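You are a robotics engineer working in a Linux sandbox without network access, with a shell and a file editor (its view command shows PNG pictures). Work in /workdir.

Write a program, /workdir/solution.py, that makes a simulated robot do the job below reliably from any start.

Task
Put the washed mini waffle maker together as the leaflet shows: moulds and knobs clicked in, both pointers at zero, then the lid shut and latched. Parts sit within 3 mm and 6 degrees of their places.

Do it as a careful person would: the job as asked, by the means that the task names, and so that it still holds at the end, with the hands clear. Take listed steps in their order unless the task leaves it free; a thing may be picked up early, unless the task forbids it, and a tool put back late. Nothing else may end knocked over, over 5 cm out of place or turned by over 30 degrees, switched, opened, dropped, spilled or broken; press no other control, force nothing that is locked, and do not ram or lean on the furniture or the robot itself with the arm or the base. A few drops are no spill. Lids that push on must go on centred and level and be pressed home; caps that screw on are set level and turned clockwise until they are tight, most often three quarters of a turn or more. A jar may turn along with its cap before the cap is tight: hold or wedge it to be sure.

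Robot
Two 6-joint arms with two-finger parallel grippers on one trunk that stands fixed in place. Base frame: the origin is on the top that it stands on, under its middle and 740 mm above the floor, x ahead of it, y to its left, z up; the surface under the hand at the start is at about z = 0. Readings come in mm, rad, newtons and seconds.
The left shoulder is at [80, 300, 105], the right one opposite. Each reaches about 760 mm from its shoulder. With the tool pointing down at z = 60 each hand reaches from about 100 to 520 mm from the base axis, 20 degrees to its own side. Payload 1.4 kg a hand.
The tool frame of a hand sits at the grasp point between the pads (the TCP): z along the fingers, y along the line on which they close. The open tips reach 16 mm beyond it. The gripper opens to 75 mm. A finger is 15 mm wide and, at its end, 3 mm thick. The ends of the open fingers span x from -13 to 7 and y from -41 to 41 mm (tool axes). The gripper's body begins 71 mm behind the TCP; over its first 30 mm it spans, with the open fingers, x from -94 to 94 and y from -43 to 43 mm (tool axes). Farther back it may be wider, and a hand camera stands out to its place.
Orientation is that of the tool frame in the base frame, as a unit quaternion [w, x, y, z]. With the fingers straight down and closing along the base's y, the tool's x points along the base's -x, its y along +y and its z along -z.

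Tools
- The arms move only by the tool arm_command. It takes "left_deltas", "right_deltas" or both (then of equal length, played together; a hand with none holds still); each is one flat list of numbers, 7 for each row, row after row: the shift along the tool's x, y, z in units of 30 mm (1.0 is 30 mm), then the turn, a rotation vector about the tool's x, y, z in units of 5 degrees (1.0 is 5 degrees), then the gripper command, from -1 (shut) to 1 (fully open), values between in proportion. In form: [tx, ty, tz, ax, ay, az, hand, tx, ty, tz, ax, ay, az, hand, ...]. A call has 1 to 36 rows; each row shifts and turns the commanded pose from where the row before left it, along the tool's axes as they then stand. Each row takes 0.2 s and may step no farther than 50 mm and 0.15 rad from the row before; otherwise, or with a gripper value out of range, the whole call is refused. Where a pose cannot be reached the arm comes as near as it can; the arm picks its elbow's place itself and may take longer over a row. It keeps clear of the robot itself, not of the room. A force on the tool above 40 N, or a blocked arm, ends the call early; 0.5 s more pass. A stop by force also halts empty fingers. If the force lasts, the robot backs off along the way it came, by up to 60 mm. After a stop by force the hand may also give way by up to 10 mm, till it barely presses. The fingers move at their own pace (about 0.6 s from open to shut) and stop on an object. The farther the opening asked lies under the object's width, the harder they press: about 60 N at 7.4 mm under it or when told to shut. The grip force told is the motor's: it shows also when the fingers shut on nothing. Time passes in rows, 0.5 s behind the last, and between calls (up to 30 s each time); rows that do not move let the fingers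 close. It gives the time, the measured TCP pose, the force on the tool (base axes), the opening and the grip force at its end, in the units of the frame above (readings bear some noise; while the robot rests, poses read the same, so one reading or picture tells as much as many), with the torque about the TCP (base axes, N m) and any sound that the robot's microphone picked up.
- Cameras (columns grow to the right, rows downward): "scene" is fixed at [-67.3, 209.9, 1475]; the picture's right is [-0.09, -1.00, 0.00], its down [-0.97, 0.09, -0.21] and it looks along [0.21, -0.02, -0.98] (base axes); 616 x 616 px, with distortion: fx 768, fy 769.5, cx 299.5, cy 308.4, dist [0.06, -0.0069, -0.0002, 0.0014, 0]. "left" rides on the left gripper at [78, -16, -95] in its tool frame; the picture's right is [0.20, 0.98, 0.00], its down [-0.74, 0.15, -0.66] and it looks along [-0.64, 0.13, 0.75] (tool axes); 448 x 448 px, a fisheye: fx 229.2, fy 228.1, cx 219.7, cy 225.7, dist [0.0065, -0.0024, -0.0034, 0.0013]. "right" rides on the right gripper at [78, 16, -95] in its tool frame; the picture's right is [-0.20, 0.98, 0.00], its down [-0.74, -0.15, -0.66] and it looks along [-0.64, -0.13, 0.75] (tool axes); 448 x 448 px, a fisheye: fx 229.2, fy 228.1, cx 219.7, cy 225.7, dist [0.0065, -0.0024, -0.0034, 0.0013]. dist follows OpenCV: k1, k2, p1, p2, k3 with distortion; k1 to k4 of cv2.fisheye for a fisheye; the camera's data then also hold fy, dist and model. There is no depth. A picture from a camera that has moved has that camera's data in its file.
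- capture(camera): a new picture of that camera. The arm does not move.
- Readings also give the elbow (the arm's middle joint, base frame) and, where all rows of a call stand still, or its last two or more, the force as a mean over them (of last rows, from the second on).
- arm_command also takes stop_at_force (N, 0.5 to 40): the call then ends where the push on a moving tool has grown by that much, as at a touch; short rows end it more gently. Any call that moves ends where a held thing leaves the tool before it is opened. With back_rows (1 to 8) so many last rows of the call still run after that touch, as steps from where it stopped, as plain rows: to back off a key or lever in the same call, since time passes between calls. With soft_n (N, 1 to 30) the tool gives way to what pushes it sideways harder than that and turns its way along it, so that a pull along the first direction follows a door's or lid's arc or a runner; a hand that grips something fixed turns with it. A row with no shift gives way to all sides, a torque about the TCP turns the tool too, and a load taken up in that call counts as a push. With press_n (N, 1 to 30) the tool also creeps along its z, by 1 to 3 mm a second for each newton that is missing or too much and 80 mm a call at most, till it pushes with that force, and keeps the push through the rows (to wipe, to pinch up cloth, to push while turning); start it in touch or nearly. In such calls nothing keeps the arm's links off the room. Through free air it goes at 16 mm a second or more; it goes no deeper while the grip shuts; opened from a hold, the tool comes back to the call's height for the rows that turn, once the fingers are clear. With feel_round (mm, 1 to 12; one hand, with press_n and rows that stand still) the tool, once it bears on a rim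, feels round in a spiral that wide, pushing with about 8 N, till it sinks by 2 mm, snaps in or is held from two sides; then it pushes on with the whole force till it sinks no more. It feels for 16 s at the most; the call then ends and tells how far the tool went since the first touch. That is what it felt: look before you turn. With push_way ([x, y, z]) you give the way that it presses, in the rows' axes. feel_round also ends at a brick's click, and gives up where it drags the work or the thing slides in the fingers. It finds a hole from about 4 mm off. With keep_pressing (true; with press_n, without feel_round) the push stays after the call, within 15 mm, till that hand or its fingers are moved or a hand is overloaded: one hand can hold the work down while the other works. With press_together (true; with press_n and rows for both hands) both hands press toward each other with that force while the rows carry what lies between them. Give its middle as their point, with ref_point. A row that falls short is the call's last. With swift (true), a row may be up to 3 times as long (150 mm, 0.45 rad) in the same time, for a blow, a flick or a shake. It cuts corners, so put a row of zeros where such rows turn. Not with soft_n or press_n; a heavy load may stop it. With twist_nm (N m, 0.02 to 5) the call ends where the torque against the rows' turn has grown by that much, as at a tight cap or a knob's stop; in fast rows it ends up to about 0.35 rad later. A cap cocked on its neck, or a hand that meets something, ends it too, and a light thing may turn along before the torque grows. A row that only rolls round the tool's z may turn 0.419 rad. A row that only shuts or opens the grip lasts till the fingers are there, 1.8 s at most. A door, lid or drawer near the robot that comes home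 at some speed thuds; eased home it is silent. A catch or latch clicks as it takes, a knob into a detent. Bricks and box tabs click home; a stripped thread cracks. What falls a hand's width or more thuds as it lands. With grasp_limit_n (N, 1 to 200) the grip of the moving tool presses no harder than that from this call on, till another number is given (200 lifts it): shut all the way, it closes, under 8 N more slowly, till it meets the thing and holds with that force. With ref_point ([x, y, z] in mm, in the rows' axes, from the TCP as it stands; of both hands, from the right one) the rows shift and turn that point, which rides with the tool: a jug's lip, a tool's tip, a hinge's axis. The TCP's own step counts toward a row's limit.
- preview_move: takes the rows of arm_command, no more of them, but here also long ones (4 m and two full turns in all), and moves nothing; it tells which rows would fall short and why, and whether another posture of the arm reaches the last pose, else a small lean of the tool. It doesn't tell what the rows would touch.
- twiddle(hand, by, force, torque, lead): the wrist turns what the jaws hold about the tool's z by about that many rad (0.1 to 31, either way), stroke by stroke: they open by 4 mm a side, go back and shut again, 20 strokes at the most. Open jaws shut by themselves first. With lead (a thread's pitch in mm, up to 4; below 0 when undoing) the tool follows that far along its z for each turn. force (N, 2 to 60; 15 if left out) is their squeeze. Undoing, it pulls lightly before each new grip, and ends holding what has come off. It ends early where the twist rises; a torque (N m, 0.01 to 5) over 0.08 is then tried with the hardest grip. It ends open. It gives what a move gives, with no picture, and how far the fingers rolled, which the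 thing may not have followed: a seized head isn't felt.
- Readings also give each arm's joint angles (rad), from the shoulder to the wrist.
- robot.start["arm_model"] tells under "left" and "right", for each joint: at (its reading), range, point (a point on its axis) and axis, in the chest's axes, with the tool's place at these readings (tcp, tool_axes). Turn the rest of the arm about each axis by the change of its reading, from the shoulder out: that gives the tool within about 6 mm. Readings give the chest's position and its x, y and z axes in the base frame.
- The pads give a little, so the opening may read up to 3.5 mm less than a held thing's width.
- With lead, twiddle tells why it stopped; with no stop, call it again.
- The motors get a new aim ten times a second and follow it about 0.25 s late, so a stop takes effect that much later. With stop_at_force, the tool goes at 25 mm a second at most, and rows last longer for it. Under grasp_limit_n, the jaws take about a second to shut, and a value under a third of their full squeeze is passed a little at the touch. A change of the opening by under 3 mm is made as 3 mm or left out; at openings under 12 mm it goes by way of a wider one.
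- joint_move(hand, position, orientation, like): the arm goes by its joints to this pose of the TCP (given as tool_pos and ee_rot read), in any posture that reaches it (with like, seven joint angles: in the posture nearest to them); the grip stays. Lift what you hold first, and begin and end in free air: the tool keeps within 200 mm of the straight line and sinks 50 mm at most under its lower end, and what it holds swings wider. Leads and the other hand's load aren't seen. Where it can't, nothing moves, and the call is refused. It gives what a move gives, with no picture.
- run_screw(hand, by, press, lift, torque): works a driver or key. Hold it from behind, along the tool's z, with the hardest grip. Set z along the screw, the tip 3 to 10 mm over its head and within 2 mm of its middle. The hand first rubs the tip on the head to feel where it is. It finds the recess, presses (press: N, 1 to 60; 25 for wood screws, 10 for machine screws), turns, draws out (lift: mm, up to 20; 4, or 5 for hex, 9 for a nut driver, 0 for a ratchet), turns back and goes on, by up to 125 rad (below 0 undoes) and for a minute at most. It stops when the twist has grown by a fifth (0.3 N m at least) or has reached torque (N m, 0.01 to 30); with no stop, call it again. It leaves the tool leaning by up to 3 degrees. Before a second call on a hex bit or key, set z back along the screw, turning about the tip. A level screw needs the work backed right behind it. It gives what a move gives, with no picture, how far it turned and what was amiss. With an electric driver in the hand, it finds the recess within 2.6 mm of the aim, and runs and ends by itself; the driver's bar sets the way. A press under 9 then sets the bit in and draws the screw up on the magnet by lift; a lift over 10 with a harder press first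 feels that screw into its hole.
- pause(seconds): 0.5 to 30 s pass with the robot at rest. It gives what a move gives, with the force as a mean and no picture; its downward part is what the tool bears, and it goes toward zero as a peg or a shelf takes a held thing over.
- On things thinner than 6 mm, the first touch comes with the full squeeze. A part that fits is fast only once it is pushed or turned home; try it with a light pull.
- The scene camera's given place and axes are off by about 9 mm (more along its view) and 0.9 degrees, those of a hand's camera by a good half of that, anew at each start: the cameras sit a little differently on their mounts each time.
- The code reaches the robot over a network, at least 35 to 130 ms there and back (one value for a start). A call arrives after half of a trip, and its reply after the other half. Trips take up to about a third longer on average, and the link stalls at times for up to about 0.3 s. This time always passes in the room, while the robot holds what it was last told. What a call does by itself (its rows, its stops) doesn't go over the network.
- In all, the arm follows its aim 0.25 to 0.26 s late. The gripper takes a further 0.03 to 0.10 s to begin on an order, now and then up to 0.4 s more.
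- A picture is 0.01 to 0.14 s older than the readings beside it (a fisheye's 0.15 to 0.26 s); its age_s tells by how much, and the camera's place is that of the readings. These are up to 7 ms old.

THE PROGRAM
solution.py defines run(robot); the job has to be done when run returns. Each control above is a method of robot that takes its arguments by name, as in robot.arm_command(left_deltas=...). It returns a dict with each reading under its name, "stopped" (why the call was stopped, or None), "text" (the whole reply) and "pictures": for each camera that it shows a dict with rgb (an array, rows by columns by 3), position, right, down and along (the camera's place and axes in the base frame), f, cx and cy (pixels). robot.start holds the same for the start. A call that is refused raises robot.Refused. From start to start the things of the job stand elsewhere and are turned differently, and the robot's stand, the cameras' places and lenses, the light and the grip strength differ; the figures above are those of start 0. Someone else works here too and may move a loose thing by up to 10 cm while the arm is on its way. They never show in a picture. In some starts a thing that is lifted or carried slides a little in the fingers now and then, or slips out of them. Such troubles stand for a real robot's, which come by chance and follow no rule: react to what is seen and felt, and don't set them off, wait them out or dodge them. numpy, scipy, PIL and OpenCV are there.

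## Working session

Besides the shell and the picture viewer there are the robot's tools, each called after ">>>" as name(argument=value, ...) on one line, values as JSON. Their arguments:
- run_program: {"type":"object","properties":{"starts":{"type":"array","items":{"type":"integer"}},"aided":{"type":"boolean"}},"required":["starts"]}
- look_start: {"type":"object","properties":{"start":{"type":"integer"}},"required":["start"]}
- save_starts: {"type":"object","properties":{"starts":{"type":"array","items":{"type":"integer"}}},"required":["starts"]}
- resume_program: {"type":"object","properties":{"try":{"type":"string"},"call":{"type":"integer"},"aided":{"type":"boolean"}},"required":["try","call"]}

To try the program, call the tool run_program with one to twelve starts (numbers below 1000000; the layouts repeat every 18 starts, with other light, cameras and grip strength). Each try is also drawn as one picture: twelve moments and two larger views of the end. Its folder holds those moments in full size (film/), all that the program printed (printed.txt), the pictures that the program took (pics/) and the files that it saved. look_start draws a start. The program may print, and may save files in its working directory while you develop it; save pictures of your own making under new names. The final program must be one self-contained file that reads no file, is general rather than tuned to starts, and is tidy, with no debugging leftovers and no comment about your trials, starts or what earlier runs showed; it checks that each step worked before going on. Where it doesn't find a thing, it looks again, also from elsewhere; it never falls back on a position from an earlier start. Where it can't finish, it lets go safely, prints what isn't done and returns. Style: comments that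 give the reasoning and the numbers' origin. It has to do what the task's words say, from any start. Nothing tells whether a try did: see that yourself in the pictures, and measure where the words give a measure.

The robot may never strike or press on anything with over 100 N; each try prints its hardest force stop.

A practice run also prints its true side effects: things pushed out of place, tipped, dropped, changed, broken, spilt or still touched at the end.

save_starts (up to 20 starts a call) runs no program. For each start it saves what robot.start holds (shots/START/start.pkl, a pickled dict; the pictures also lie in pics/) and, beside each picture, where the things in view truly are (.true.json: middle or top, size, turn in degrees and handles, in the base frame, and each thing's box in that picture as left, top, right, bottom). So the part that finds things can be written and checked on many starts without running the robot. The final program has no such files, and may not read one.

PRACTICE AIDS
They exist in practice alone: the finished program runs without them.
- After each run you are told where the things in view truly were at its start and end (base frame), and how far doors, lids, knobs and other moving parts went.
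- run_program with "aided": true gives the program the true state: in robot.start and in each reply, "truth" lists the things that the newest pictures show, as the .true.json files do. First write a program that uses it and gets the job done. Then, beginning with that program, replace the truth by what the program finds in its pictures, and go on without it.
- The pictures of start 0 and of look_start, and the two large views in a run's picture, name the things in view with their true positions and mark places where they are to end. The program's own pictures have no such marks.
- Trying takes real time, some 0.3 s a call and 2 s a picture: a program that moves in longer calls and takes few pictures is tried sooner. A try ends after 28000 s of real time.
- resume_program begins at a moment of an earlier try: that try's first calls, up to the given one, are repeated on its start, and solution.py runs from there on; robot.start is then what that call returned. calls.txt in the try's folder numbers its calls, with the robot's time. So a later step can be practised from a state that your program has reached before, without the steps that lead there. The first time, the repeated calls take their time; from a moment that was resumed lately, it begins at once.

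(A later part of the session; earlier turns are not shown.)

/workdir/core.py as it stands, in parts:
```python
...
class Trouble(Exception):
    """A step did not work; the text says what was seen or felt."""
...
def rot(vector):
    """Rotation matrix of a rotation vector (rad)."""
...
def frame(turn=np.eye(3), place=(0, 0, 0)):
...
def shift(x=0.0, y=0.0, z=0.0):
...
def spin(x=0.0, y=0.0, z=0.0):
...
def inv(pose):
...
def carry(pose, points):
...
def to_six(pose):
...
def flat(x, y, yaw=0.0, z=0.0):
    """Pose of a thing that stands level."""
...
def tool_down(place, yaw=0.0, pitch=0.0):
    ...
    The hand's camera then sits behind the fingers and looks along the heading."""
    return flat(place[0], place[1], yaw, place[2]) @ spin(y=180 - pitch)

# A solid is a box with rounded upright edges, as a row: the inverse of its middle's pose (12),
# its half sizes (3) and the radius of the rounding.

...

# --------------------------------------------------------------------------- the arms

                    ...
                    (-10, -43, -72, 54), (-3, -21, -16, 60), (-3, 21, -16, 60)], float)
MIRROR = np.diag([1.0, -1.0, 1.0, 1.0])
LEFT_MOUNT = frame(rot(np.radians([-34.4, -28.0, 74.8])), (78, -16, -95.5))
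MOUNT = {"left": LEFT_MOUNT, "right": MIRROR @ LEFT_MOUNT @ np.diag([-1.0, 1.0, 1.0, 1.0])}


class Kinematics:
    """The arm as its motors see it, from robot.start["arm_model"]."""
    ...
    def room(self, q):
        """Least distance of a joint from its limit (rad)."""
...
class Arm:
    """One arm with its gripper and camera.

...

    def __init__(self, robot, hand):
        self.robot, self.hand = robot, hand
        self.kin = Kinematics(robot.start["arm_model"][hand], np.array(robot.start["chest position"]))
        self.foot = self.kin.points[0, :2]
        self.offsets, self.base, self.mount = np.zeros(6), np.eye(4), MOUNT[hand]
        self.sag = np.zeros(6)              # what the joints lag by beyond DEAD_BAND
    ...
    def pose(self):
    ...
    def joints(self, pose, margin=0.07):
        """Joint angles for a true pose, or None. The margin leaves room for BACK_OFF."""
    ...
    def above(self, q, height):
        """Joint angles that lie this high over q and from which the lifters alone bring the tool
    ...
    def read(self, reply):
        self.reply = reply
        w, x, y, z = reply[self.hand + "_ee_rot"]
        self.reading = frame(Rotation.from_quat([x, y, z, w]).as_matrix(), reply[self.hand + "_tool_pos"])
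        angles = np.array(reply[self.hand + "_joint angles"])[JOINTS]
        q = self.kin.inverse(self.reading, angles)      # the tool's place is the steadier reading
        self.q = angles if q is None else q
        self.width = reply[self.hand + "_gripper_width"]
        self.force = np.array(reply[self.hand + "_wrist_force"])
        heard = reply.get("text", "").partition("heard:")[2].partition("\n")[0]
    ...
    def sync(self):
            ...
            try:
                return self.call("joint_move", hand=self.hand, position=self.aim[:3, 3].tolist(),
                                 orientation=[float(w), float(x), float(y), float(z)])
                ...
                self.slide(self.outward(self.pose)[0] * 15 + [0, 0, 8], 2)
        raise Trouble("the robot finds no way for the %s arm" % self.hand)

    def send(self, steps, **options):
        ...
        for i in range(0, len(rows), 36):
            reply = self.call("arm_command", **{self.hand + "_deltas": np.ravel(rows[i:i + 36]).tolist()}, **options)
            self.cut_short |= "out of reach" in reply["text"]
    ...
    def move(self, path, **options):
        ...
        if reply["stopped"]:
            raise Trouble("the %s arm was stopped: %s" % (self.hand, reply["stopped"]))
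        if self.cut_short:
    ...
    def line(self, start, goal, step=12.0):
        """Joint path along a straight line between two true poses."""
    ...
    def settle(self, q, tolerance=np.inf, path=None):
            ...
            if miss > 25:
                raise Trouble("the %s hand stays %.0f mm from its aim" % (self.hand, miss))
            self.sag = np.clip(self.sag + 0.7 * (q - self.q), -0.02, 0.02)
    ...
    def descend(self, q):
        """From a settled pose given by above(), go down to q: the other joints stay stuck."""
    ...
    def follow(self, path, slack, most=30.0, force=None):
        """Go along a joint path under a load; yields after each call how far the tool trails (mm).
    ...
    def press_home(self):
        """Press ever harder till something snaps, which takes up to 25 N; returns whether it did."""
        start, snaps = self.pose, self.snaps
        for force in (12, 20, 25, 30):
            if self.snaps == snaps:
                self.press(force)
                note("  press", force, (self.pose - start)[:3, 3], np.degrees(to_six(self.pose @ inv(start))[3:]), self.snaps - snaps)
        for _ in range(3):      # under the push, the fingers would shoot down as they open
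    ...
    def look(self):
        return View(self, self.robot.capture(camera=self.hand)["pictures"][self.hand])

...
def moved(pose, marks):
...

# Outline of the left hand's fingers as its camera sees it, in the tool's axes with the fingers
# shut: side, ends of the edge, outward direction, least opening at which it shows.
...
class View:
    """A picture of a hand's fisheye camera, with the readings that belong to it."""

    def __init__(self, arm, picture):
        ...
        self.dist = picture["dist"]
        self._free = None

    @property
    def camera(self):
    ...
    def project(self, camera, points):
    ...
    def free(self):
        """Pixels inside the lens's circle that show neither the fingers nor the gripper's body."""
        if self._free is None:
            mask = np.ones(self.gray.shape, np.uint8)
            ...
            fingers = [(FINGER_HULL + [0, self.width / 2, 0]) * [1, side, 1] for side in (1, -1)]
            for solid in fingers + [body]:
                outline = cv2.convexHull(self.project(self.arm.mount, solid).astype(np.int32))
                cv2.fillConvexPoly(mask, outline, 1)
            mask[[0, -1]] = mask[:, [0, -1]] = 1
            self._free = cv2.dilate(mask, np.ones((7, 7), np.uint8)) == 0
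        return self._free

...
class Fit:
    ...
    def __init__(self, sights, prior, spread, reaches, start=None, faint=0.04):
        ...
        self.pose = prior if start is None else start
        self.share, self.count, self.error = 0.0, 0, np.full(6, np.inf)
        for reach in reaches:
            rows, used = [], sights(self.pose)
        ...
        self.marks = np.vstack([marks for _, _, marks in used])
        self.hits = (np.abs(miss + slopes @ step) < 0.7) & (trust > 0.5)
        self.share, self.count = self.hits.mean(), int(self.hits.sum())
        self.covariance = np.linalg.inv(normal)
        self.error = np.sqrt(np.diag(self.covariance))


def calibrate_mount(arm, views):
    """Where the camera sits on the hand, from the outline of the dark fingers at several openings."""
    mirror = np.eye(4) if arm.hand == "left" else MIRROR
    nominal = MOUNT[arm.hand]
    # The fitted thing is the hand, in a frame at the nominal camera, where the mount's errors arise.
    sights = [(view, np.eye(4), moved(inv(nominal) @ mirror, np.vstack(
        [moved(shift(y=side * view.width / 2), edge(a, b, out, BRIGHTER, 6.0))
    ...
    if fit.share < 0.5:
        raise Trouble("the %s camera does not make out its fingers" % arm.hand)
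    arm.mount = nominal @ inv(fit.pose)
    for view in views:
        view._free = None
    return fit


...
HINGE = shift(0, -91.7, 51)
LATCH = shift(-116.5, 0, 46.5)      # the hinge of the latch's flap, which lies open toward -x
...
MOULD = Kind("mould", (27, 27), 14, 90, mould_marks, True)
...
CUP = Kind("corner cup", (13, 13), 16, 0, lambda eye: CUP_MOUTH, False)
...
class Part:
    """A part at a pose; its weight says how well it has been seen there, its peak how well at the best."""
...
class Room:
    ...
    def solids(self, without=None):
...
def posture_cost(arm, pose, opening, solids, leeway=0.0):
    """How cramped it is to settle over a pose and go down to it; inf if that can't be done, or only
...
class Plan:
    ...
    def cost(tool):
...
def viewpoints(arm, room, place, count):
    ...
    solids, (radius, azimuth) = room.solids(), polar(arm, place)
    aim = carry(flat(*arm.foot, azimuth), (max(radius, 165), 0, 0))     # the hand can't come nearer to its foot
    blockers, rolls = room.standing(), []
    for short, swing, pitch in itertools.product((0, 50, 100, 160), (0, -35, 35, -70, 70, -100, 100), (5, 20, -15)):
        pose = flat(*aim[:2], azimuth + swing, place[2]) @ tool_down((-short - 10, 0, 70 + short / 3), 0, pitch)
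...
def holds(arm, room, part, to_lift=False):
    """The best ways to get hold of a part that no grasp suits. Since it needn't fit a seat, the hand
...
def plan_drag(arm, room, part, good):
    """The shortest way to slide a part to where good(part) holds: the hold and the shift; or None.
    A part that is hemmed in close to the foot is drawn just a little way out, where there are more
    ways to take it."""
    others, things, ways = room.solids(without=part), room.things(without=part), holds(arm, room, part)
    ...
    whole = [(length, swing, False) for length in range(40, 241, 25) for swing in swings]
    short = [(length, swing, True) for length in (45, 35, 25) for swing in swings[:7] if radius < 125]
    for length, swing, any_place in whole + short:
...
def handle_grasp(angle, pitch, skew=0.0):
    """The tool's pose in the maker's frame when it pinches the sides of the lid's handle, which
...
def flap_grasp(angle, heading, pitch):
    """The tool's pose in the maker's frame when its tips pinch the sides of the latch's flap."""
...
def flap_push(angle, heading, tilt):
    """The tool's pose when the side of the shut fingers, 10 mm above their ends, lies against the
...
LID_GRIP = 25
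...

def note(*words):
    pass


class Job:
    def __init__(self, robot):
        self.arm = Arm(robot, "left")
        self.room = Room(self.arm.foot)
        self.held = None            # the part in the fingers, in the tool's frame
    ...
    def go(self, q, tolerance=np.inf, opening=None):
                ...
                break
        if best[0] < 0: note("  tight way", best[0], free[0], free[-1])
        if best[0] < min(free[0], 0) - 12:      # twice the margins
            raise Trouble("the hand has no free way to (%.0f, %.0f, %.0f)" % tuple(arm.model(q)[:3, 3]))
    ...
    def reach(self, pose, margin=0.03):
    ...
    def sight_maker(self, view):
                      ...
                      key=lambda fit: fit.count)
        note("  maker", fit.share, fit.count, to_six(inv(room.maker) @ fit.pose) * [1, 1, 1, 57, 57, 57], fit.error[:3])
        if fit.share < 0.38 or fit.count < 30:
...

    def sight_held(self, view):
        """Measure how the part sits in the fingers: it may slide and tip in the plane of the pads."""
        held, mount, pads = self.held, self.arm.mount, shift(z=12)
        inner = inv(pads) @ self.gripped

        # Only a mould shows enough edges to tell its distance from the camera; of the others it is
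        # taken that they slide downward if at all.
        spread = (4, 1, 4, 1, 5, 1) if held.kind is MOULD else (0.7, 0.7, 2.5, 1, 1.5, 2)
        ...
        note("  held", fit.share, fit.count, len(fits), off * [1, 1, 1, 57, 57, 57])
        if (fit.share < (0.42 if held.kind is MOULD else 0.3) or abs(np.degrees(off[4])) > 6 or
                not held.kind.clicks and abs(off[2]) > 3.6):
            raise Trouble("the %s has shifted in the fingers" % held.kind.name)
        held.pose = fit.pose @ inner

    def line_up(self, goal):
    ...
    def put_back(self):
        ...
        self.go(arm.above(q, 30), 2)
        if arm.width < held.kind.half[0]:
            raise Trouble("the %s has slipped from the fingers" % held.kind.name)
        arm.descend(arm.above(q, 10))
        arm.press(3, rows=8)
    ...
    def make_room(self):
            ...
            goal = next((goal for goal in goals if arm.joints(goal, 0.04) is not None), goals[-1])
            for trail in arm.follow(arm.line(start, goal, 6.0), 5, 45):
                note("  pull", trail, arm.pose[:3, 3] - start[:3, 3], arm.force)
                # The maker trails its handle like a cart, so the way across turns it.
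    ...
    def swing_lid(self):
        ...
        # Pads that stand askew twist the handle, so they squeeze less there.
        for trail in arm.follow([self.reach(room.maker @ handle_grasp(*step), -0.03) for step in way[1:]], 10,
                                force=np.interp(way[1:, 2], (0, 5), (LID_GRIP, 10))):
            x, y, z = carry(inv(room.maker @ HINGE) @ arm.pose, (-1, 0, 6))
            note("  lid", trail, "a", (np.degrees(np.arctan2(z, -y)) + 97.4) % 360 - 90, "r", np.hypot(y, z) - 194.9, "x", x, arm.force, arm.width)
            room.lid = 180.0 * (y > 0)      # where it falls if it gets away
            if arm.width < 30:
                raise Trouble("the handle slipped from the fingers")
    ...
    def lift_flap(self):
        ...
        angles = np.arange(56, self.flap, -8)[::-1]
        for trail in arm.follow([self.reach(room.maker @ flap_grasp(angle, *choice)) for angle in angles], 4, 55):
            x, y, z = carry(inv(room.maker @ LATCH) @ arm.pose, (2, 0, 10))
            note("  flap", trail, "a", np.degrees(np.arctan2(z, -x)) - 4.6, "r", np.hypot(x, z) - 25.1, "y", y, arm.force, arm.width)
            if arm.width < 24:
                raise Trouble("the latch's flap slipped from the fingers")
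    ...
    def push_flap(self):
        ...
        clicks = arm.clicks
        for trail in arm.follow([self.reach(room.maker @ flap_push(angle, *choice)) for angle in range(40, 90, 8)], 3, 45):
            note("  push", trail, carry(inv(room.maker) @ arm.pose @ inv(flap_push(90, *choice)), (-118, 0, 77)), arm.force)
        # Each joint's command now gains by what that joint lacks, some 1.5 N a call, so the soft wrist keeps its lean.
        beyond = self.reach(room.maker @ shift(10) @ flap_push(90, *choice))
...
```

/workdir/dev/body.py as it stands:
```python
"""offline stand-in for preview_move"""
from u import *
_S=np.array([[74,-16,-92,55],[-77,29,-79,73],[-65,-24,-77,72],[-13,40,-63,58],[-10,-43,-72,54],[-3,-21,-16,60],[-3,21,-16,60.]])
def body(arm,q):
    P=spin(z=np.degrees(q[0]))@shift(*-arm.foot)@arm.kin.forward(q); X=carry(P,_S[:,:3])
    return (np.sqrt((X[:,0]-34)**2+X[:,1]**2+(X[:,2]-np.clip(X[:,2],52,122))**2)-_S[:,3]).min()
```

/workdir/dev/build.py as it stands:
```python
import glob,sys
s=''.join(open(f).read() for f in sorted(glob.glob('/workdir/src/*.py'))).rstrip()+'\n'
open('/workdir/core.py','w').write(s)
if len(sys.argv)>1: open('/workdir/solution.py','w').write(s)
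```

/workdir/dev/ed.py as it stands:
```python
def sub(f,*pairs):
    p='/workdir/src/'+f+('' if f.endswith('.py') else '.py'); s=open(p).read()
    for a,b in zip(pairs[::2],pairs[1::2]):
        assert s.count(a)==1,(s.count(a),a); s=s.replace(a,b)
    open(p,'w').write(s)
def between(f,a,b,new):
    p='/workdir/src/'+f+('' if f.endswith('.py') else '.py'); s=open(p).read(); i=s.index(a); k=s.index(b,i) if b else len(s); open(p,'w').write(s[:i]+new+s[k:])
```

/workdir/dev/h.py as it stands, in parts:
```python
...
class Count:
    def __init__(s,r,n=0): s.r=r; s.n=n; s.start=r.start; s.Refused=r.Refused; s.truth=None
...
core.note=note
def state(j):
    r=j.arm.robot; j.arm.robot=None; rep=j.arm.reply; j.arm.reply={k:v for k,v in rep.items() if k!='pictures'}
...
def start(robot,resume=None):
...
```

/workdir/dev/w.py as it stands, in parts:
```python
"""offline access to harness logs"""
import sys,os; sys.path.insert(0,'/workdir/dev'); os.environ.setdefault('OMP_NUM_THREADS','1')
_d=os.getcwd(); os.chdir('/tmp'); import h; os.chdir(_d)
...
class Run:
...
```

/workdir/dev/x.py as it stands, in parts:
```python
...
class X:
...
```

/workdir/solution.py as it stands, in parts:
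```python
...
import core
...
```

```bash
cd /workdir && cat > /tmp/e4.py <<'EOF'
import sys; sys.path.insert(0,'/workdir/dev')
from ed import *
sub('70_plan','''    aim = carry(flat(*arm.foot, azimuth), (max(radius, 165), 0, 0))     # the hand can't come nearer to its foot
''','''    aim = carry(flat(*arm.foot, azimuth), (np.clip(radius, 165, 640), 0, 0))    # the hand's range
''','''    A part that is hemmed in close to the foot is drawn just a little way out, where there are more
    ways to take it."""''','''    A part at either end of the arm's range may be drawn just a little way, to where there are more
    ways to take it."""''','''for swing in swings[:7] if radius < 125]''','''for swing in swings[:7] if not 125 < radius < 640]''',
'''(0, -35, 35, -70, 70, -100, 100), (5, 20, -15)):''','''(0, -35, 35, -70, 70, -100, 100), (5, 20, -15, 30)):''')
EOF
python /tmp/e4.py && python dev/build.py && cd dev && python t110.py | tail -9; cat t105.py | head -30
```

```text
640 [653.  60.] (np.float64(42.0), np.float64(54.0), array([-153.,   62.,    0.]), array([ 0.38,  1.08,  0.73,  0.64,  1.54, -0.  ])) 2.7 [array([436., 135., 144.]), array([486., 296., 164.])]
660 [672.  53.] (np.float64(42.0), np.float64(80.0), array([-153.,   62.,    0.]), array([ 0.38,  1.14,  0.62,  0.69,  1.54, -0.  ])) 3.0 [array([436., 135., 144.]), array([486., 296., 164.])]
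680 [690.  45.] None 2.9 [array([436., 135., 144.])]
690 [700.  41.] (np.float64(48.0), np.float64(112.0), array([-238.,  -33.,    0.]), array([0.34, 1.18, 0.64, 0.52, 1.52, 0.76])) 3.1 [array([436., 135., 144.])]
700 [709.  38.] (np.float64(54.0), np.float64(104.0), array([-45.,  -6.,   0.]), array([0.34, 1.11, 0.85, 0.28, 1.51, 0.76])) 3.0 [array([436., 135., 144.])]
710 [718.  34.] (np.float64(54.0), np.float64(109.0), array([-45.,   5.,   0.]), array([0.35, 1.18, 0.7 , 0.35, 1.51, 0.76])) 2.7 [array([436., 135., 144.])]
720 [727.  30.] (np.float64(60.0), np.float64(121.0), array([-45.,   5.,   0.]), array([0.35, 1.15, 0.86, 0.13, 1.51, 0.77])) 2.9 [array([436., 135., 144.])]
730 [737.  26.] (np.float64(60.0), np.float64(134.0), array([-45.,   5.,   0.]), array([0.35, 1.22, 0.71, 0.2 , 1.51, 0.77])) 3.3 [array([436., 135., 144.])]
740 [746.  23.] (np.float64(60.0), np.float64(144.0), array([-45.,  -6.,   0.]), array([0.33, 1.26, 0.62, 0.25, 1.5 , 0.76])) 3.3 [array([436., 135., 144.])]
from w import *
import glob,re
for d in sorted(glob.glob('runs/04[1-9]_start*')):
    L=open(d+'/notes.txt').read().split('\n'); R=None
    for k,l in enumerate(L):
        m=re.search(r'p(\d+)   left ([-\d.]+) ([-\d.]+)',l)
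        if not m or '  left' in L[k-1]: continue
        hl=[x for x in L[:k] if ' hold ' in x][-1]
        if 'mould' not in hl: continue
        R=R or Run(d[5:]); j=pickle.loads(R.L[int(m[1])][2]); a=j.arm
        zs=[re.search(r'left ([-\d.]+) ([-\d.]+)',x)[2] for x in L[k:k+6] if '  left' in x]
        print(d[-3:],'r %.0f lean %.0f roll %.1f'%(polar(a,a.pose[:3,3])[0],np.degrees(np.arccos(-a.pose[2,2])),a.q[5]),zs)
```

```bash
cd /workdir/dev && cat > t111.py <<'EOF'
from w import *
R=Run('042_start119')
v=R[45]; j=v.job; arm,room=j.arm,j.room; arm.snags=[]; room.loose=[p for p in room.loose if p.kind is not MOULD]
print([(p.kind.name,p.pose[:2,3].round(),round(p.weight,2)) for p in room.loose])
for r in (670,680,690):
    p=Part(MOULD,flat(*arm.foot,-22)@flat(r,0,10),1.0)
    H=holds(arm,room,p); print(r,len(H),[(np.degrees(np.arccos(-h.pose[2,2])).round(),h.cost.round(),arm.joints(h.pose)[5].round(1)) for h in H[:6]])
    for h in H[:4]:
        print([posture_cost(arm,shift(*carry(spin(z=-22),(-d,0,0)))@h.pose,0,room.solids(p)) for d in (15,30,45)])
EOF
python t111.py; cd ..; python dev/t105.py
```

```text
[('corner cup', array([496.,  81.]), np.float64(0.0)), ('corner cup', array([ 95., 214.]), np.float64(0.18)), ('drip trough', array([ 363., -330.]), np.float64(0.17)), ('corner cup', array([  78., -252.]), np.float64(0.27)), ('corner cup', array([410., 188.]), np.float64(0.16)), ('corner cup', array([595., 124.]), np.float64(0.06)), ('corner cup', array([517., 111.]), np.float64(0.03)), ('drip trough', array([209., 417.]), np.float64(2.64)), ('corner cup', array([145., 419.]), np.float64(2.83)), ('corner cup', array([180., 300.]), np.float64(5.04)), ('heat knob', array([223., 184.]), np.float64(4.14)), ('drip trough', array([269., 221.]), np.float64(4.49)),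 ('timer knob', array([282., 140.]), np.float64(1.79)), ('corner cup', array([379., 187.]), np.float64(0.56)), ('corner cup', array([455., 167.]), np.float64(11.26))]
670 0 []
680 0 []
690 3 [(np.float64(48.0), np.float64(112.0), np.float64(0.8)), (np.float64(54.0), np.float64(117.0), np.float64(0.8)), (np.float64(48.0), np.float64(118.0), np.float64(-0.7))]
[inf, inf, inf]
[inf, inf, inf]
[inf, inf, np.float64(13.184823495399783)]
101 r 588 lean 44 roll -1.5 ['14.27', '-0.60', '-1.62', '-2.27']
101 r 586 lean 44 roll -1.5 ['14.48', '-0.24', '-1.45', '-1.73']
101 r 579 lean 31 roll 0.0 ['14.67', '14.41', '13.84', '13.39']
102 r 607 lean 38 roll 0.0 ['15.50', '15.34', '14.54', '13.87']
105 r 390 lean 3 roll -0.0 ['13.19', '12.88', '12.88']
105 r 635 lean 38 roll -1.5 ['14.70', '13.66', '12.47', '11.58', '11.03']
t92 r 423 lean 3 roll 0.1 ['14.23', '13.96', '14.25']
t92 r 584 lean 26 roll -1.4 ['15.41', '14.73', '13.66', '13.48']
t93 r 586 lean 32 roll -0.8 ['14.69', '14.42', '13.50', '13.19']
t94 r 578 lean 26 roll -1.5 ['13.98', '13.55', '12.65']
t94 r 597 lean 26 roll -1.5 ['14.25', '13.64', '12.90', '12.34']
t95 r 596 lean 26 roll 1.5 ['13.79', '13.53', '12.78', '12.51']
t95 r 609 lean 38 roll -0.8 ['14.34', '14.13', '12.93', '12.23', '10.00']
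t96 r 565 lean 26 roll -0.6 ['13.34', '12.75', '12.31']
t99 r 544 lean 20 roll -1.5 ['13.01', '12.71', '12.50']
t99 r 570 lean 20 roll 1.5 ['14.67', '14.28', '13.58']
110 r 420 lean 3 roll 0.7 ['13.31', '13.58', '13.74']
110 r 582 lean 26 roll -1.5 ['16.51', '13.28', '12.36', '12.17']
111 r 604 lean 38 roll -0.0 ['16.10', '16.21', '15.23', '15.03']
112 r 579 lean 26 roll -1.5 ['14.50', '14.26', '13.17']
112 r 599 lean 26 roll -1.5 ['15.29', '14.69', '13.97', '13.66']
113 r 430 lean 3 roll -0.0 ['13.45', '12.77', '12.85']
113 r 596 lean 26 roll 1.5 ['14.03', '13.82', '12.84', '12.58']
113 r 610 lean 38 roll -0.7 ['15.93', '15.47', '14.76', '0.41', '-0.21']
113 r 545 lean 14 roll -1.5 ['13.18', '12.78', '12.68']
114 r 556 lean 32 roll -0.6 ['15.95', '15.78', '14.91']
117 r 383 lean 3 roll -0.0 ['13.76', '13.44', '13.65']
117 r 544 lean 20 roll -1.5 ['14.00', '13.67', '13.47']
117 r 571 lean 20 roll 1.5 ['14.31', '14.39', '13.79']
120 r 604 lean 37 roll 0.0 ['16.75', '16.60', '15.39', '15.14']
```

```bash
cd /workdir && cat > /tmp/e5.py <<'EOF'
import sys; sys.path.insert(0,'/workdir/dev')
from ed import *
sub('80_job','''        held, mount, pads = self.held, self.arm.mount, shift(z=12)
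        inner = inv(pads) @ self.gripped

''','''        held, mount, pads = self.held, self.arm.mount, shift(z=12)
        inner = inv(pads) @ self.gripped
        self.check_grip()

''','''        if (fit.share < (0.42 if held.kind is MOULD else 0.3) or abs(np.degrees(off[4])) > 6 or
                not held.kind.clicks and abs(off[2]) > 3.6):
            raise Trouble("the %s has shifted in the fingers" % held.kind.name)
        held.pose = fit.pose @ inner
''','''        if fit.share < 0.3 and held.kind is CUP:    # its one edge fades in dim light; true_up checks the outcome
            held.pose = self.gripped
        elif (fit.share < (0.42 if held.kind is MOULD else 0.3) or abs(np.degrees(off[4])) > 6 or
              not held.kind.clicks and abs(off[2]) > 3.6):
            raise Trouble("the %s has shifted in the fingers" % held.kind.name)
        else:
            held.pose = fit.pose @ inner
''','''    def sight_held(self, view):''','''    def check_grip(self):
        if self.arm.width < self.held.kind.half[0]:
            raise Trouble("the %s has slipped from the fingers" % self.held.kind.name)

    def sight_held(self, view):''','''        if arm.width < held.kind.half[0]:
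            raise Trouble("the %s has slipped from the fingers" % held.kind.name)
        arm.descend(arm.above(q, 10))''','''        self.check_grip()
        arm.descend(arm.above(q, 10))''',
'''        if best[0] < 0: note("  tight way", best[0], free[0], free[-1])
''','''        note("  tight way", best[0], free[0], free[-1]) if best[0] < 0 else None
''','''def note(*words):
    pass


''','')
sub('20_arm','''        start, snaps = self.pose, self.snaps
''','''        snaps = self.snaps
''','''(self.pose - start)[:3, 3], np.degrees(to_six(self.pose @ inv(start))[3:]), self.snaps - snaps)''','''self.pose[:3, 3], np.degrees(self.pose[:2, 2]), self.snaps - snaps)''',
'''        self.reply = reply
''','')
sub('85_lid','''            for trail in arm.follow(arm.line(start, goal, 6.0), 5, 45):
                note("  pull", trail, ''','''            for _ in arm.follow(arm.line(start, goal, 6.0), 5, 45):
                note("  pull", _, ''','''        for trail in arm.follow([self.reach(room.maker @ handle_grasp(*step), -0.03) for step in way[1:]], 10,
                                force=np.interp(way[1:, 2], (0, 5), (LID_GRIP, 10))):
            x, y, z = carry(inv(room.maker @ HINGE) @ arm.pose, (-1, 0, 6))
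            note("  lid", trail, "a", (np.degrees(np.arctan2(z, -y)) + 97.4) % 360 - 90, "r", np.hypot(y, z) - 194.9, "x", x, arm.force, arm.width)
            room.lid = 180.0 * (y > 0)      # where it falls if it gets away
''','''        for _ in arm.follow([self.reach(room.maker @ handle_grasp(*step), -0.03) for step in way[1:]], 10,
                            force=np.interp(way[1:, 2], (0, 5), (LID_GRIP, 10))):
            handle = carry(inv(room.maker @ HINGE) @ arm.pose, (-1, 0, 6))
            note("  lid", _, "a", (np.degrees(np.arctan2(handle[2], -handle[1])) + 97.4) % 360 - 90, "r", np.hypot(*handle[1:]) - 194.9, "x", handle[0], arm.force, arm.width)
            room.lid = 180.0 * (handle[1] > 0)      # where it falls if it gets away
''','''        for trail in arm.follow([self.reach(room.maker @ flap_grasp(angle, *choice)) for angle in angles], 4, 55):
            x, y, z = carry(inv(room.maker @ LATCH) @ arm.pose, (2, 0, 10))
            note("  flap", trail, "a", np.degrees(np.arctan2(z, -x)) - 4.6, "r", np.hypot(x, z) - 25.1, "y", y, arm.force, arm.width)
''','''        for _ in arm.follow([self.reach(room.maker @ flap_grasp(angle, *choice)) for angle in angles], 4, 55):
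            x, z = carry(inv(room.maker @ LATCH) @ arm.pose, (2, 0, 10))[::2]
            note("  flap", _, "a", np.degrees(np.arctan2(z, -x)) - 4.6, "r", np.hypot(x, z) - 25.1, arm.force, arm.width)
''','''        for trail in arm.follow([self.reach(room.maker @ flap_push(angle, *choice)) for angle in range(40, 90, 8)], 3, 45):
            note("  push", trail, carry(inv(room.maker) @ arm.pose @ inv(flap_push(90, *choice)), (-118, 0, 77)), arm.force)
''','''        list(arm.follow([self.reach(room.maker @ flap_push(angle, *choice)) for angle in range(40, 90, 8)], 3, 45))
''')
s=open('/workdir/src/10_geometry.py').read()
open('/workdir/src/10_geometry.py','w').write('''"""Put the mini waffle maker together as its leaflet shows, then shut and latch it.

The order is the leaflet's: four moulds in the base, four in the lid, two drip troughs, four corner
cups, the two knobs with their pointers at zero, the lid, the latch. The left arm does it all, as the
right one does not reach the maker.

The motors' readings are off by more than the seats' play of about 1 mm. So the hand's camera first
calibrates itself and the arm, and then measures each part, and each seat together with the held
part, from close above. A step counts as done when it is heard to click or is seen to sit right;
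after a trouble the hand is freed, the place is looked over and the step is tried again.
Sizes of the things and of the hand were measured in the cameras' pictures.
"""
'''+s)
s=open('/workdir/dev/h.py').read()
s=s.replace("def state(j):","_read=Arm.read\ndef read(s,r): s.reply=r; return _read(s,r)\nArm.read=read\ndef state(j):")
open('/workdir/dev/h.py','w').write(s)
open('/workdir/dev/build.py','w').write('''import glob,sys,re
s=''.join(open(f).read() for f in sorted(glob.glob('/workdir/src/*.py'))).rstrip()+'\\n'
open('/workdir/core.py','w').write(s+'\\n\\ndef note(*words):\\n    pass\\n')
t=''.join(l for l in s.splitlines(True) if not l.lstrip().startswith('note('))
t=re.sub(r'\\n{4,}','\\n\\n\\n',t)
open('/workdir/final.py','w').write(t)
if len(sys.argv)>1: open('/workdir/solution.py','w').write(t)
''')
EOF
python /tmp/e5.py && python dev/build.py x && python dev/lint.py solution.py && python -c "import ast;ast.parse(open('solution.py').read())" && grep -n "note" solution.py; wc solution.py; awk 'length>125' solution.py | wc -l; cat src/40_maker.py; cat dev/t81.py | head -30
```

```text
undefined set() set() unused set() set() {'error'}
  2235  15711 118731 solution.py
6

# --------------------------------------------------------------------------- the maker
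# Its frame: origin on the table under the middle of the base's four mould seats, x away from the
# panel, y away from the lid. The sizes were measured from pictures of it.

FLOOR = 37.0                # height of the plates, on which the parts sit
RIM = 3.0                   # height of the rims round the seats
LID_SEATS = shift(0.5, -183.3, -0.8)
HINGE = shift(0, -91.7, 51)
LATCH = shift(-116.5, 0, 46.5)      # the hinge of the latch's flap, which lies open toward -x
HINGE_BLOCKS = solid(np.eye(4), (-90, 98), (-105, -78), (20, 56))
LEAN = 28.0                 # the leaflets' lean from upright
CORNERS = [(1, 1), (1, -1), (-1, 1), (-1, -1)]


def seat_marks():
    """The walls of the seats' rims, which show as dark lines."""
    z = FLOOR + RIM / 2
    mould = np.vstack([rectangle(27.35, 27.35, z, -1, LINE), rectangle(30.05, 30.05, z, 1, LINE)])
    cup = np.vstack([circle(13.4, z, -1, LINE, 14), circle(15.9, z, 1, LINE, 14)])
    trough = np.vstack([rectangle(11.35, 34.45, z, -1, LINE), rectangle(14.0, 37.05, z, 1, LINE)])
    return np.vstack([moved(shift(35 * x, 35 * y), mould) for x, y in CORNERS] +
                     [moved(LID_SEATS @ shift(35 * x, 35 * y), mould) for x, y in CORNERS] +
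                     [moved(shift(84 * x, 57.8 * y), cup) for x, y in CORNERS] +
                     [moved(shift(84 * x), trough) for x in (1, -1)])


SEAT_MARKS = seat_marks()


def maker_sight(view, pose, seated=(), held=None):
    """The marks of the open maker that a view should show: the rims, and the tops of the seated parts."""
    local = inv(pose) @ view.camera
    eye = local[:3, 3]
    solids = [HINGE_BLOCKS] + ([held.solid(inv(pose) @ view.arm.model(view.q), 2)] if held else [])
    parts = [part.solid(grow=1) for part in seated]
    # A wall shows as a line only if it is about half a pixel wide or more.
    wide = facing(SEAT_MARKS, eye) * RIM * view.focal[0] / np.linalg.norm(SEAT_MARKS[:, :3] - eye, axis=1)
    groups = [(SEAT_MARKS[wide > 0.55], parts)]
    for i, part in enumerate(seated):
        marks = part.kind.marks(carry(inv(part.pose), eye))
        groups.append((moved(part.pose, marks[marks[:, 2] > 5]), parts[:i] + parts[i + 1:]))
    marks = np.vstack([marks[~hidden(np.array(solids + others), eye, marks[:, :3])] for marks, others in groups])
    return view, view.camera, marks[view.shows(local, marks[:, :3])]


def plan_view(view, camera, centre, half, z, step):
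    """Pixels of the points of a level square grid; rows run along x, columns along y."""
    offsets = np.arange(-half, half + step / 2, step)
    x, y = np.meshgrid(centre[0] + offsets, centre[1] + offsets, indexing="ij")
    points = np.stack([x, y, np.full_like(x, z)], -1)
    return points, view.project(camera, points)


def search_maker(view, seated=(), held=None):
    """Find the maker anywhere in a view: match the pattern of its rims, seen from above, then fit."""
    step, half = 2.0, 380
    points, pixels = plan_view(view, view.camera, view.arm.model(view.q)[:2, 3], half, FLOOR, step)
    log = np.log(view.gray + 10)
    lines = np.clip(cv2.morphologyEx(cv2.GaussianBlur(log, (0, 0), 0.7), cv2.MORPH_BLACKHAT, np.ones((5, 5))), 0, 0.25)
    seen = view.shows(view.camera, points)
    plan = view.sample(cv2.GaussianBlur(lines, (0, 0), 0.7), pixels, cv2.INTER_LINEAR) * seen
    weight = cv2.GaussianBlur(seen.astype(np.float32), (0, 0), 6) + 1e-3
    plan = cv2.GaussianBlur((plan - cv2.GaussianBlur(plan, (0, 0), 6) / weight) * seen, (0, 0), 1.5)
    middle, size, guesses = shift(y=-88), 100, []
    for yaw in range(-30, 31, 3):
        for scale in (0.93, 1.0, 1.07):     # the camera's height is not yet known well
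            cells = np.round(carry(spin(z=yaw) @ inv(middle), SEAT_MARKS[:, :3]) * scale / step).astype(int) + size
            pattern = np.zeros((2 * size + 1,) * 2, np.float32)
            np.add.at(pattern, (cells[:, 0], cells[:, 1]), 1)
            score = cv2.matchTemplate(plan, pattern, cv2.TM_CCORR)
            i, j = np.unravel_index(score.argmax(), score.shape)
            eye = view.camera[:3, 3]
            x, y, z = eye + (points[i + size, j + size] - eye) / scale
            guesses.append((score[i, j], flat(x, y, yaw, z - FLOOR) @ inv(middle)))
    guesses.sort(key=lambda guess: -guess[0])
    fits = [Fit(lambda pose: [maker_sight(view, pose, seated, held)], guess, (20, 20, 20, 5, 5, 5),
                (10, 6, 4, 3, 2, 2))
            for _, guess in guesses[:12]]
    return max(fits, key=lambda fit: fit.count)


def calibrate_arm(arm, sightings):
    """Joint offsets, lean of the base and the maker's place from (joint angles, camera pose in the
    maker's frame) pairs. The maker stands level on the table, which fixes heights and tilts."""
    foot = shift(*arm.foot)
    # Spread of the unknowns: six joints and two leans (rad), the base's height (mm).
    spread = np.array([0.01, 0.03, 0.03, 0.03, 0.03, 0.08, 0.015, 0.015, 3.0])

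    def misses(values):
        arm.offsets = values[:6]
        arm.base = foot @ from_six(np.r_[0, 0, values[8], values[6:8], 0]) @ inv(foot)
        maker = flat(*values[9:])
        errors = [to_six(inv(maker @ camera @ inv(arm.mount)) @ arm.model(q)) for q, camera in sightings]
        return np.r_[(np.array(errors) / [0.7, 0.7, 0.7, 0.004, 0.004, 0.004]).ravel(), values[:9] / spread]

    q, camera = sightings[0]
    first = arm.model(q) @ arm.mount @ inv(camera)
    best = least_squares(misses, np.r_[np.zeros(9), first[:2, 3], yaw_of(first)], loss="soft_l1",
                         x_scale=np.r_[spread, 5, 5, 1])
    return flat(*best.x[9:]), np.sqrt(np.mean(misses(best.x) ** 2))


def find_wall(views, maker):
    """The side wall's foot as a line y = y0 + slope * x: a step from the bright table to the duller
    wall that lies in the same place in all views, unlike the arm's shadows."""
    nearest = carry(maker, [[104, 77, 0], [-151, 77, 0]])[:, 1].max()
    xs, ys = np.arange(40.0, 500.0, 6.0), np.arange(nearest - 40, nearest + 200, 2.0)
    best = (0.0, nearest + 15, 0.0)
    for slope in np.arange(-0.08, 0.081, 0.01):
        x, y = np.meshgrid(xs, ys, indexing="ij")
        points = np.stack([x, y + slope * (x - maker[0, 3]), np.zeros_like(x)], -1)
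        total, count = np.zeros(len(ys)), np.full(len(ys), 25.0)
        for view in views:
            eye = view.camera[:3, 3]
            over = carry(inv(maker), points + (eye - points) * (FLOOR + 8) / eye[2])
            seen = view.shows(view.camera, points) & (np.linalg.norm(points - eye, axis=2) < 2 * eye[2])
            seen &= (over[..., 1] > 82) | (over[..., 0] < -156)
            light = view.sample(np.log(view.gray + 10), view.project(view.camera, points), cv2.INTER_LINEAR)
            step = -gaussian_filter1d(light, 1.0, order=1)
            total += (np.clip(step, -0.04, 0.04) * seen).sum(0)
            count += seen.sum(0)
        score = total / count * (ys > nearest)
        best = max(best, (score.max(), ys[score.argmax()], slope))
    return best


def find_leaflets(views, maker, wall):
    """The leaflets behind the work: x of their foot, and y of both sides of the gap between them.
    Their plane is the one on which the views' prints agree; the gap is the dull stretch in it."""
    views = [view for view in views if view.camera[0, 2] > 0.2]
    lights = [np.log(view.gray + 10) for view in views]
    inks = [np.clip(cv2.GaussianBlur(light, (0, 0), 1.5) - cv2.GaussianBlur(light, (0, 0), 6), -0.2, 0.2)
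            for light in lights]

    def stack(images, x, ys, ups):
        y, up = np.meshgrid(ys, ups)
        points = carry(shift(x) @ spin(y=LEAN), np.stack([0 * y, y, up], -1))
        seen = np.array([view.shows(view.camera, points) & (np.linalg.norm(points - view.camera[:3, 3], axis=2) < 420)
                         for view in views])
        return seen * np.array([view.sample(image, view.project(view.camera, points), cv2.INTER_LINEAR)
                                for view, image in zip(views, images)]), seen.sum(0)

    def agreement(x):
        ink, count = stack(inks, x, np.arange(wall - 500, wall, 3.0), np.arange(0, 300, 3.0))
        own = (ink ** 2).sum(0)
        return ((ink.sum(0) ** 2 - own) / np.maximum(count - 1, 1)).sum() / ((own * (count > 1)).sum() + 10)

    rough = max(maker[0, 3] + np.arange(100, 290, 8.0), key=agreement)
    x = max(rough + np.arange(-6, 7, 3.0), key=agreement)
    ys = np.arange(wall - 300, wall - 850, -3.0)
    light, count = stack(lights, x, ys, np.arange(90, 260, 3.0))
    light, seen = light.sum(0) / np.maximum(count, 1), (count > 0).sum(0) > 5
    paper = np.array([np.percentile(column[rows > 0], 80) for column, rows in zip(light.T[seen], count.T[seen])])
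    dull = np.r_[0, np.cumsum(np.mean(np.percentile(paper, (20, 80))) - paper)]
    first, last = np.unravel_index(np.triu(dull - dull[:, None]).argmax(), (len(dull),) * 2)
    return x, ys[seen][first], ys[seen][last - 1]


from t43 import *
import time
def work(n):
    arm,room=setup(n); out='%d: '%n; t0=time.time()
    room.wall=room.maker[1,3]+WALL; room.fixed=room.fixed[:4]; room.add_wall(room.wall,0); room.add_leaflets(room.maker[0,3]+150,100,-120)
    room.loose=[p for p in room.loose if p.kind is not MOULD]; room.seated=[Part(k,s) for k,s in SEATS[:8]]
    def aside(p,good):
        nonlocal out
        d=plan_drag(arm,room,p,good); r=polar(arm,p.pose[:3,3])[0]; kind=p.kind
        if d is None:
            H=[] if room.overhangs(p) else holds(arm,room,p,True)
            s=H and free_spot(arm,room,Part(kind,inv(H[0].pose)@H[0].squared),38)
            if H and s is not None: out+='%s r%.0f LIFT c%.0f; '%(kind.name[:4],r,H[0].cost); p.pose=s@inv(H[0].pose)@H[0].squared
            else: out+='%s r%.0f NONE; '%(kind.name[:4],r); return False
        else: h=d[0]; out+='%s r%.0f drag %.0f op %.0f w %s lean %.0f c%.0f; '%(kind.name[:4],r,np.linalg.norm(d[1]),h.opening,h.width,np.degrees(np.arccos(-h.pose[2,2])),h.cost); p.pose=shift(*d[1])@h.squared
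        return True
    for kind,seat in SEATS[8:]:
        if cramped(arm,room,kind,seat):
            out+='CRAMPED(%s) '%kind.name[:4]
            for p in [p for p in room.loose if room.in_the_way(p)]: out+='way '; aside(p,lambda t:True)
            L=room.pull(); room.maker=room.drawn(); room.pulled+=L
        handle=room.maker@shift(y=-295); tried=[]; done=False
        for _ in range(6):
            parts=sorted((p for p in room.loose if p.kind is kind and p not in tried),key=lambda p:(gap(p.pose,handle)>70,abs(polar(arm,p.pose[:3,3])[0]-330)))
            if not parts: out+='(no %s) '%kind.name[:4]; done=True; break
            p=next((p for p in parts if plan_move(arm,room,p,seat,p).grip is not None),parts[0])
            pl=plan_move(arm,room,p,seat,p)
            if pl.grip is not None: room.loose.remove(p); room.seated.append(Part(kind,pl.goal)); done=True; break
            if not aside(p,lambda t: plan_move(arm,room,t,seat,p).grip is not None): tried.append(p)
        if not done: out+='FAIL '; break
```

```bash
cd /workdir && cat > /tmp/e6.py <<'EOF'
import sys; sys.path.insert(0,'/workdir/dev')
from ed import *
sub('30_vision','''        self.share, self.count, self.error = 0.0, 0, np.full(6, np.inf)
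''','''        self.share, self.count = 0.0, 0     # of the marks that end on an edge
''','''        self.hits = (np.abs(miss + slopes @ step) < 0.7) & (trust > 0.5)
        self.share, self.count = self.hits.mean(), int(self.hits.sum())
        self.covariance = np.linalg.inv(normal)
        self.error = np.sqrt(np.diag(self.covariance))
''','''        hits = (np.abs(miss + slopes @ step) < 0.7) & (trust > 0.5)
        self.share, self.count = hits.mean(), int(hits.sum())
''','''    mirror = np.eye(4) if arm.hand == "left" else MIRROR
    nominal = MOUNT[arm.hand]
''','','''moved(inv(nominal) @ mirror, np.vstack(''','''moved(inv(MOUNT), np.vstack(''','''        raise Trouble("the %s camera does not make out its fingers" % arm.hand)
    arm.mount = nominal @ inv(fit.pose)
    for view in views:
        view._free = None
    return fit
''','''        raise Trouble("the camera does not make out the fingers")
    arm.mount = MOUNT @ inv(fit.pose)
    for view in views:
        view.mask = None
''','''        self._free = None
''','''        self.mask = None
''','''if self._free is None:''','''if self.mask is None:''','''            self._free = cv2.dilate(mask, np.ones((7, 7), np.uint8)) == 0
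        return self._free''','''            self.mask = cv2.dilate(mask, np.ones((7, 7), np.uint8)) == 0
        return self.mask''','''for solid in fingers + [body]:''','''for corners in fingers + [body]:''','''self.project(self.arm.mount, solid)''','''self.project(self.arm.mount, corners)''',
'''A picture of a hand's fisheye camera''','''A picture of the hand's fisheye camera''',"Outline of the left hand's fingers as its camera","Outline of the fingers as the hand's camera")
sub('80_job',''', fit.error[:3])''',''')''','Arm(robot, "left")','Arm(robot)')
sub('20_arm','''MIRROR = np.diag([1.0, -1.0, 1.0, 1.0])
LEFT_MOUNT = frame(rot(np.radians([-34.4, -28.0, 74.8])), (78, -16, -95.5))
MOUNT = {"left": LEFT_MOUNT, "right": MIRROR @ LEFT_MOUNT @ np.diag([-1.0, 1.0, 1.0, 1.0])}
''','''MOUNT = frame(rot(np.radians([-34.4, -28.0, 74.8])), (78, -16, -95.5))     # the camera on the tool, as specified
''','''    def __init__(self, robot, hand):
        self.robot, self.hand = robot, hand
        self.kin = Kinematics(robot.start["arm_model"][hand],''','''    def __init__(self, robot):
        self.robot = robot
        self.kin = Kinematics(robot.start["arm_model"]["left"],''','MOUNT[hand]','MOUNT',
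'reply[self.hand + "_ee_rot"]','reply["left_ee_rot"]','reply[self.hand + "_tool_pos"]','reply["left_tool_pos"]','reply[self.hand + "_joint angles"]','reply["left_joint angles"]',
'reply[self.hand + "_gripper_width"]','reply["left_gripper_width"]','reply[self.hand + "_wrist_force"]','reply["left_wrist_force"]','hand=self.hand,','hand="left",',
'''"the robot finds no way for the %s arm" % self.hand''','''"the robot finds no way for the arm"''',
'''**{self.hand + "_deltas": np.ravel(rows[i:i + 36]).tolist()}''','''left_deltas=np.ravel(rows[i:i + 36]).tolist()''',
'''"the %s arm was stopped: %s" % (self.hand, reply["stopped"])''','''"the arm was stopped: %s" % reply["stopped"]''',
'''"the %s hand stays %.0f mm from its aim" % (self.hand, miss)''','''"the hand stays %.0f mm from its aim" % miss''',
'''camera=self.hand)["pictures"][self.hand]''','''camera="left")["pictures"]["left"]''','"""One arm with its gripper and camera.','"""The left arm with its gripper and camera.','-- the arms','-- the arm')
sub('10_geometry','''spin(y=180 - pitch)

# A solid''','''spin(y=180 - pitch)


# A solid''')
EOF
python /tmp/e6.py && python dev/build.py x && python dev/lint.py solution.py; grep -n "\.hand\b\|\.hits\|\.error\|_free" solution.py dev/h.py dev/u.py dev/t43.py dev/x3.py; grep -n "Arm(" dev/u.py dev/t43.py
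```

```text
undefined set() set() unused set() set() set()
dev/u.py:19:    L=pickle.load(open(f,'rb')); arm=Arm(Fake(L['start']),'left'); arm.offsets,arm.base,arm.mount=L['cal']; V=[]
dev/t43.py:6:    M,P=layout(n); st=pickle.load(open(f'/workdir/shots/{n}/start.pkl','rb')); arm=Arm(Fake(st),'left')
```

```bash
cd /workdir && sed -i "s/,'left')/)/" dev/u.py dev/t43.py && timeout 500 python dev/t81.py 0 5 10 2>&1 | cut -c1-250 | tail -5
```

```text
0: drip r97 drag 65 op 34 w 22 lean 36 c61; CRAMPED(corn) way heat r269 drag 40 op 39 w 27.0 lean 0 c2; (no time)  t19
5: corn r400 drag 40 op 38 w 26 lean 0 c29; (no time)  t16
10: drip r110 drag 65 op 34 w 22 lean 31 c73; (no time)  t17
```

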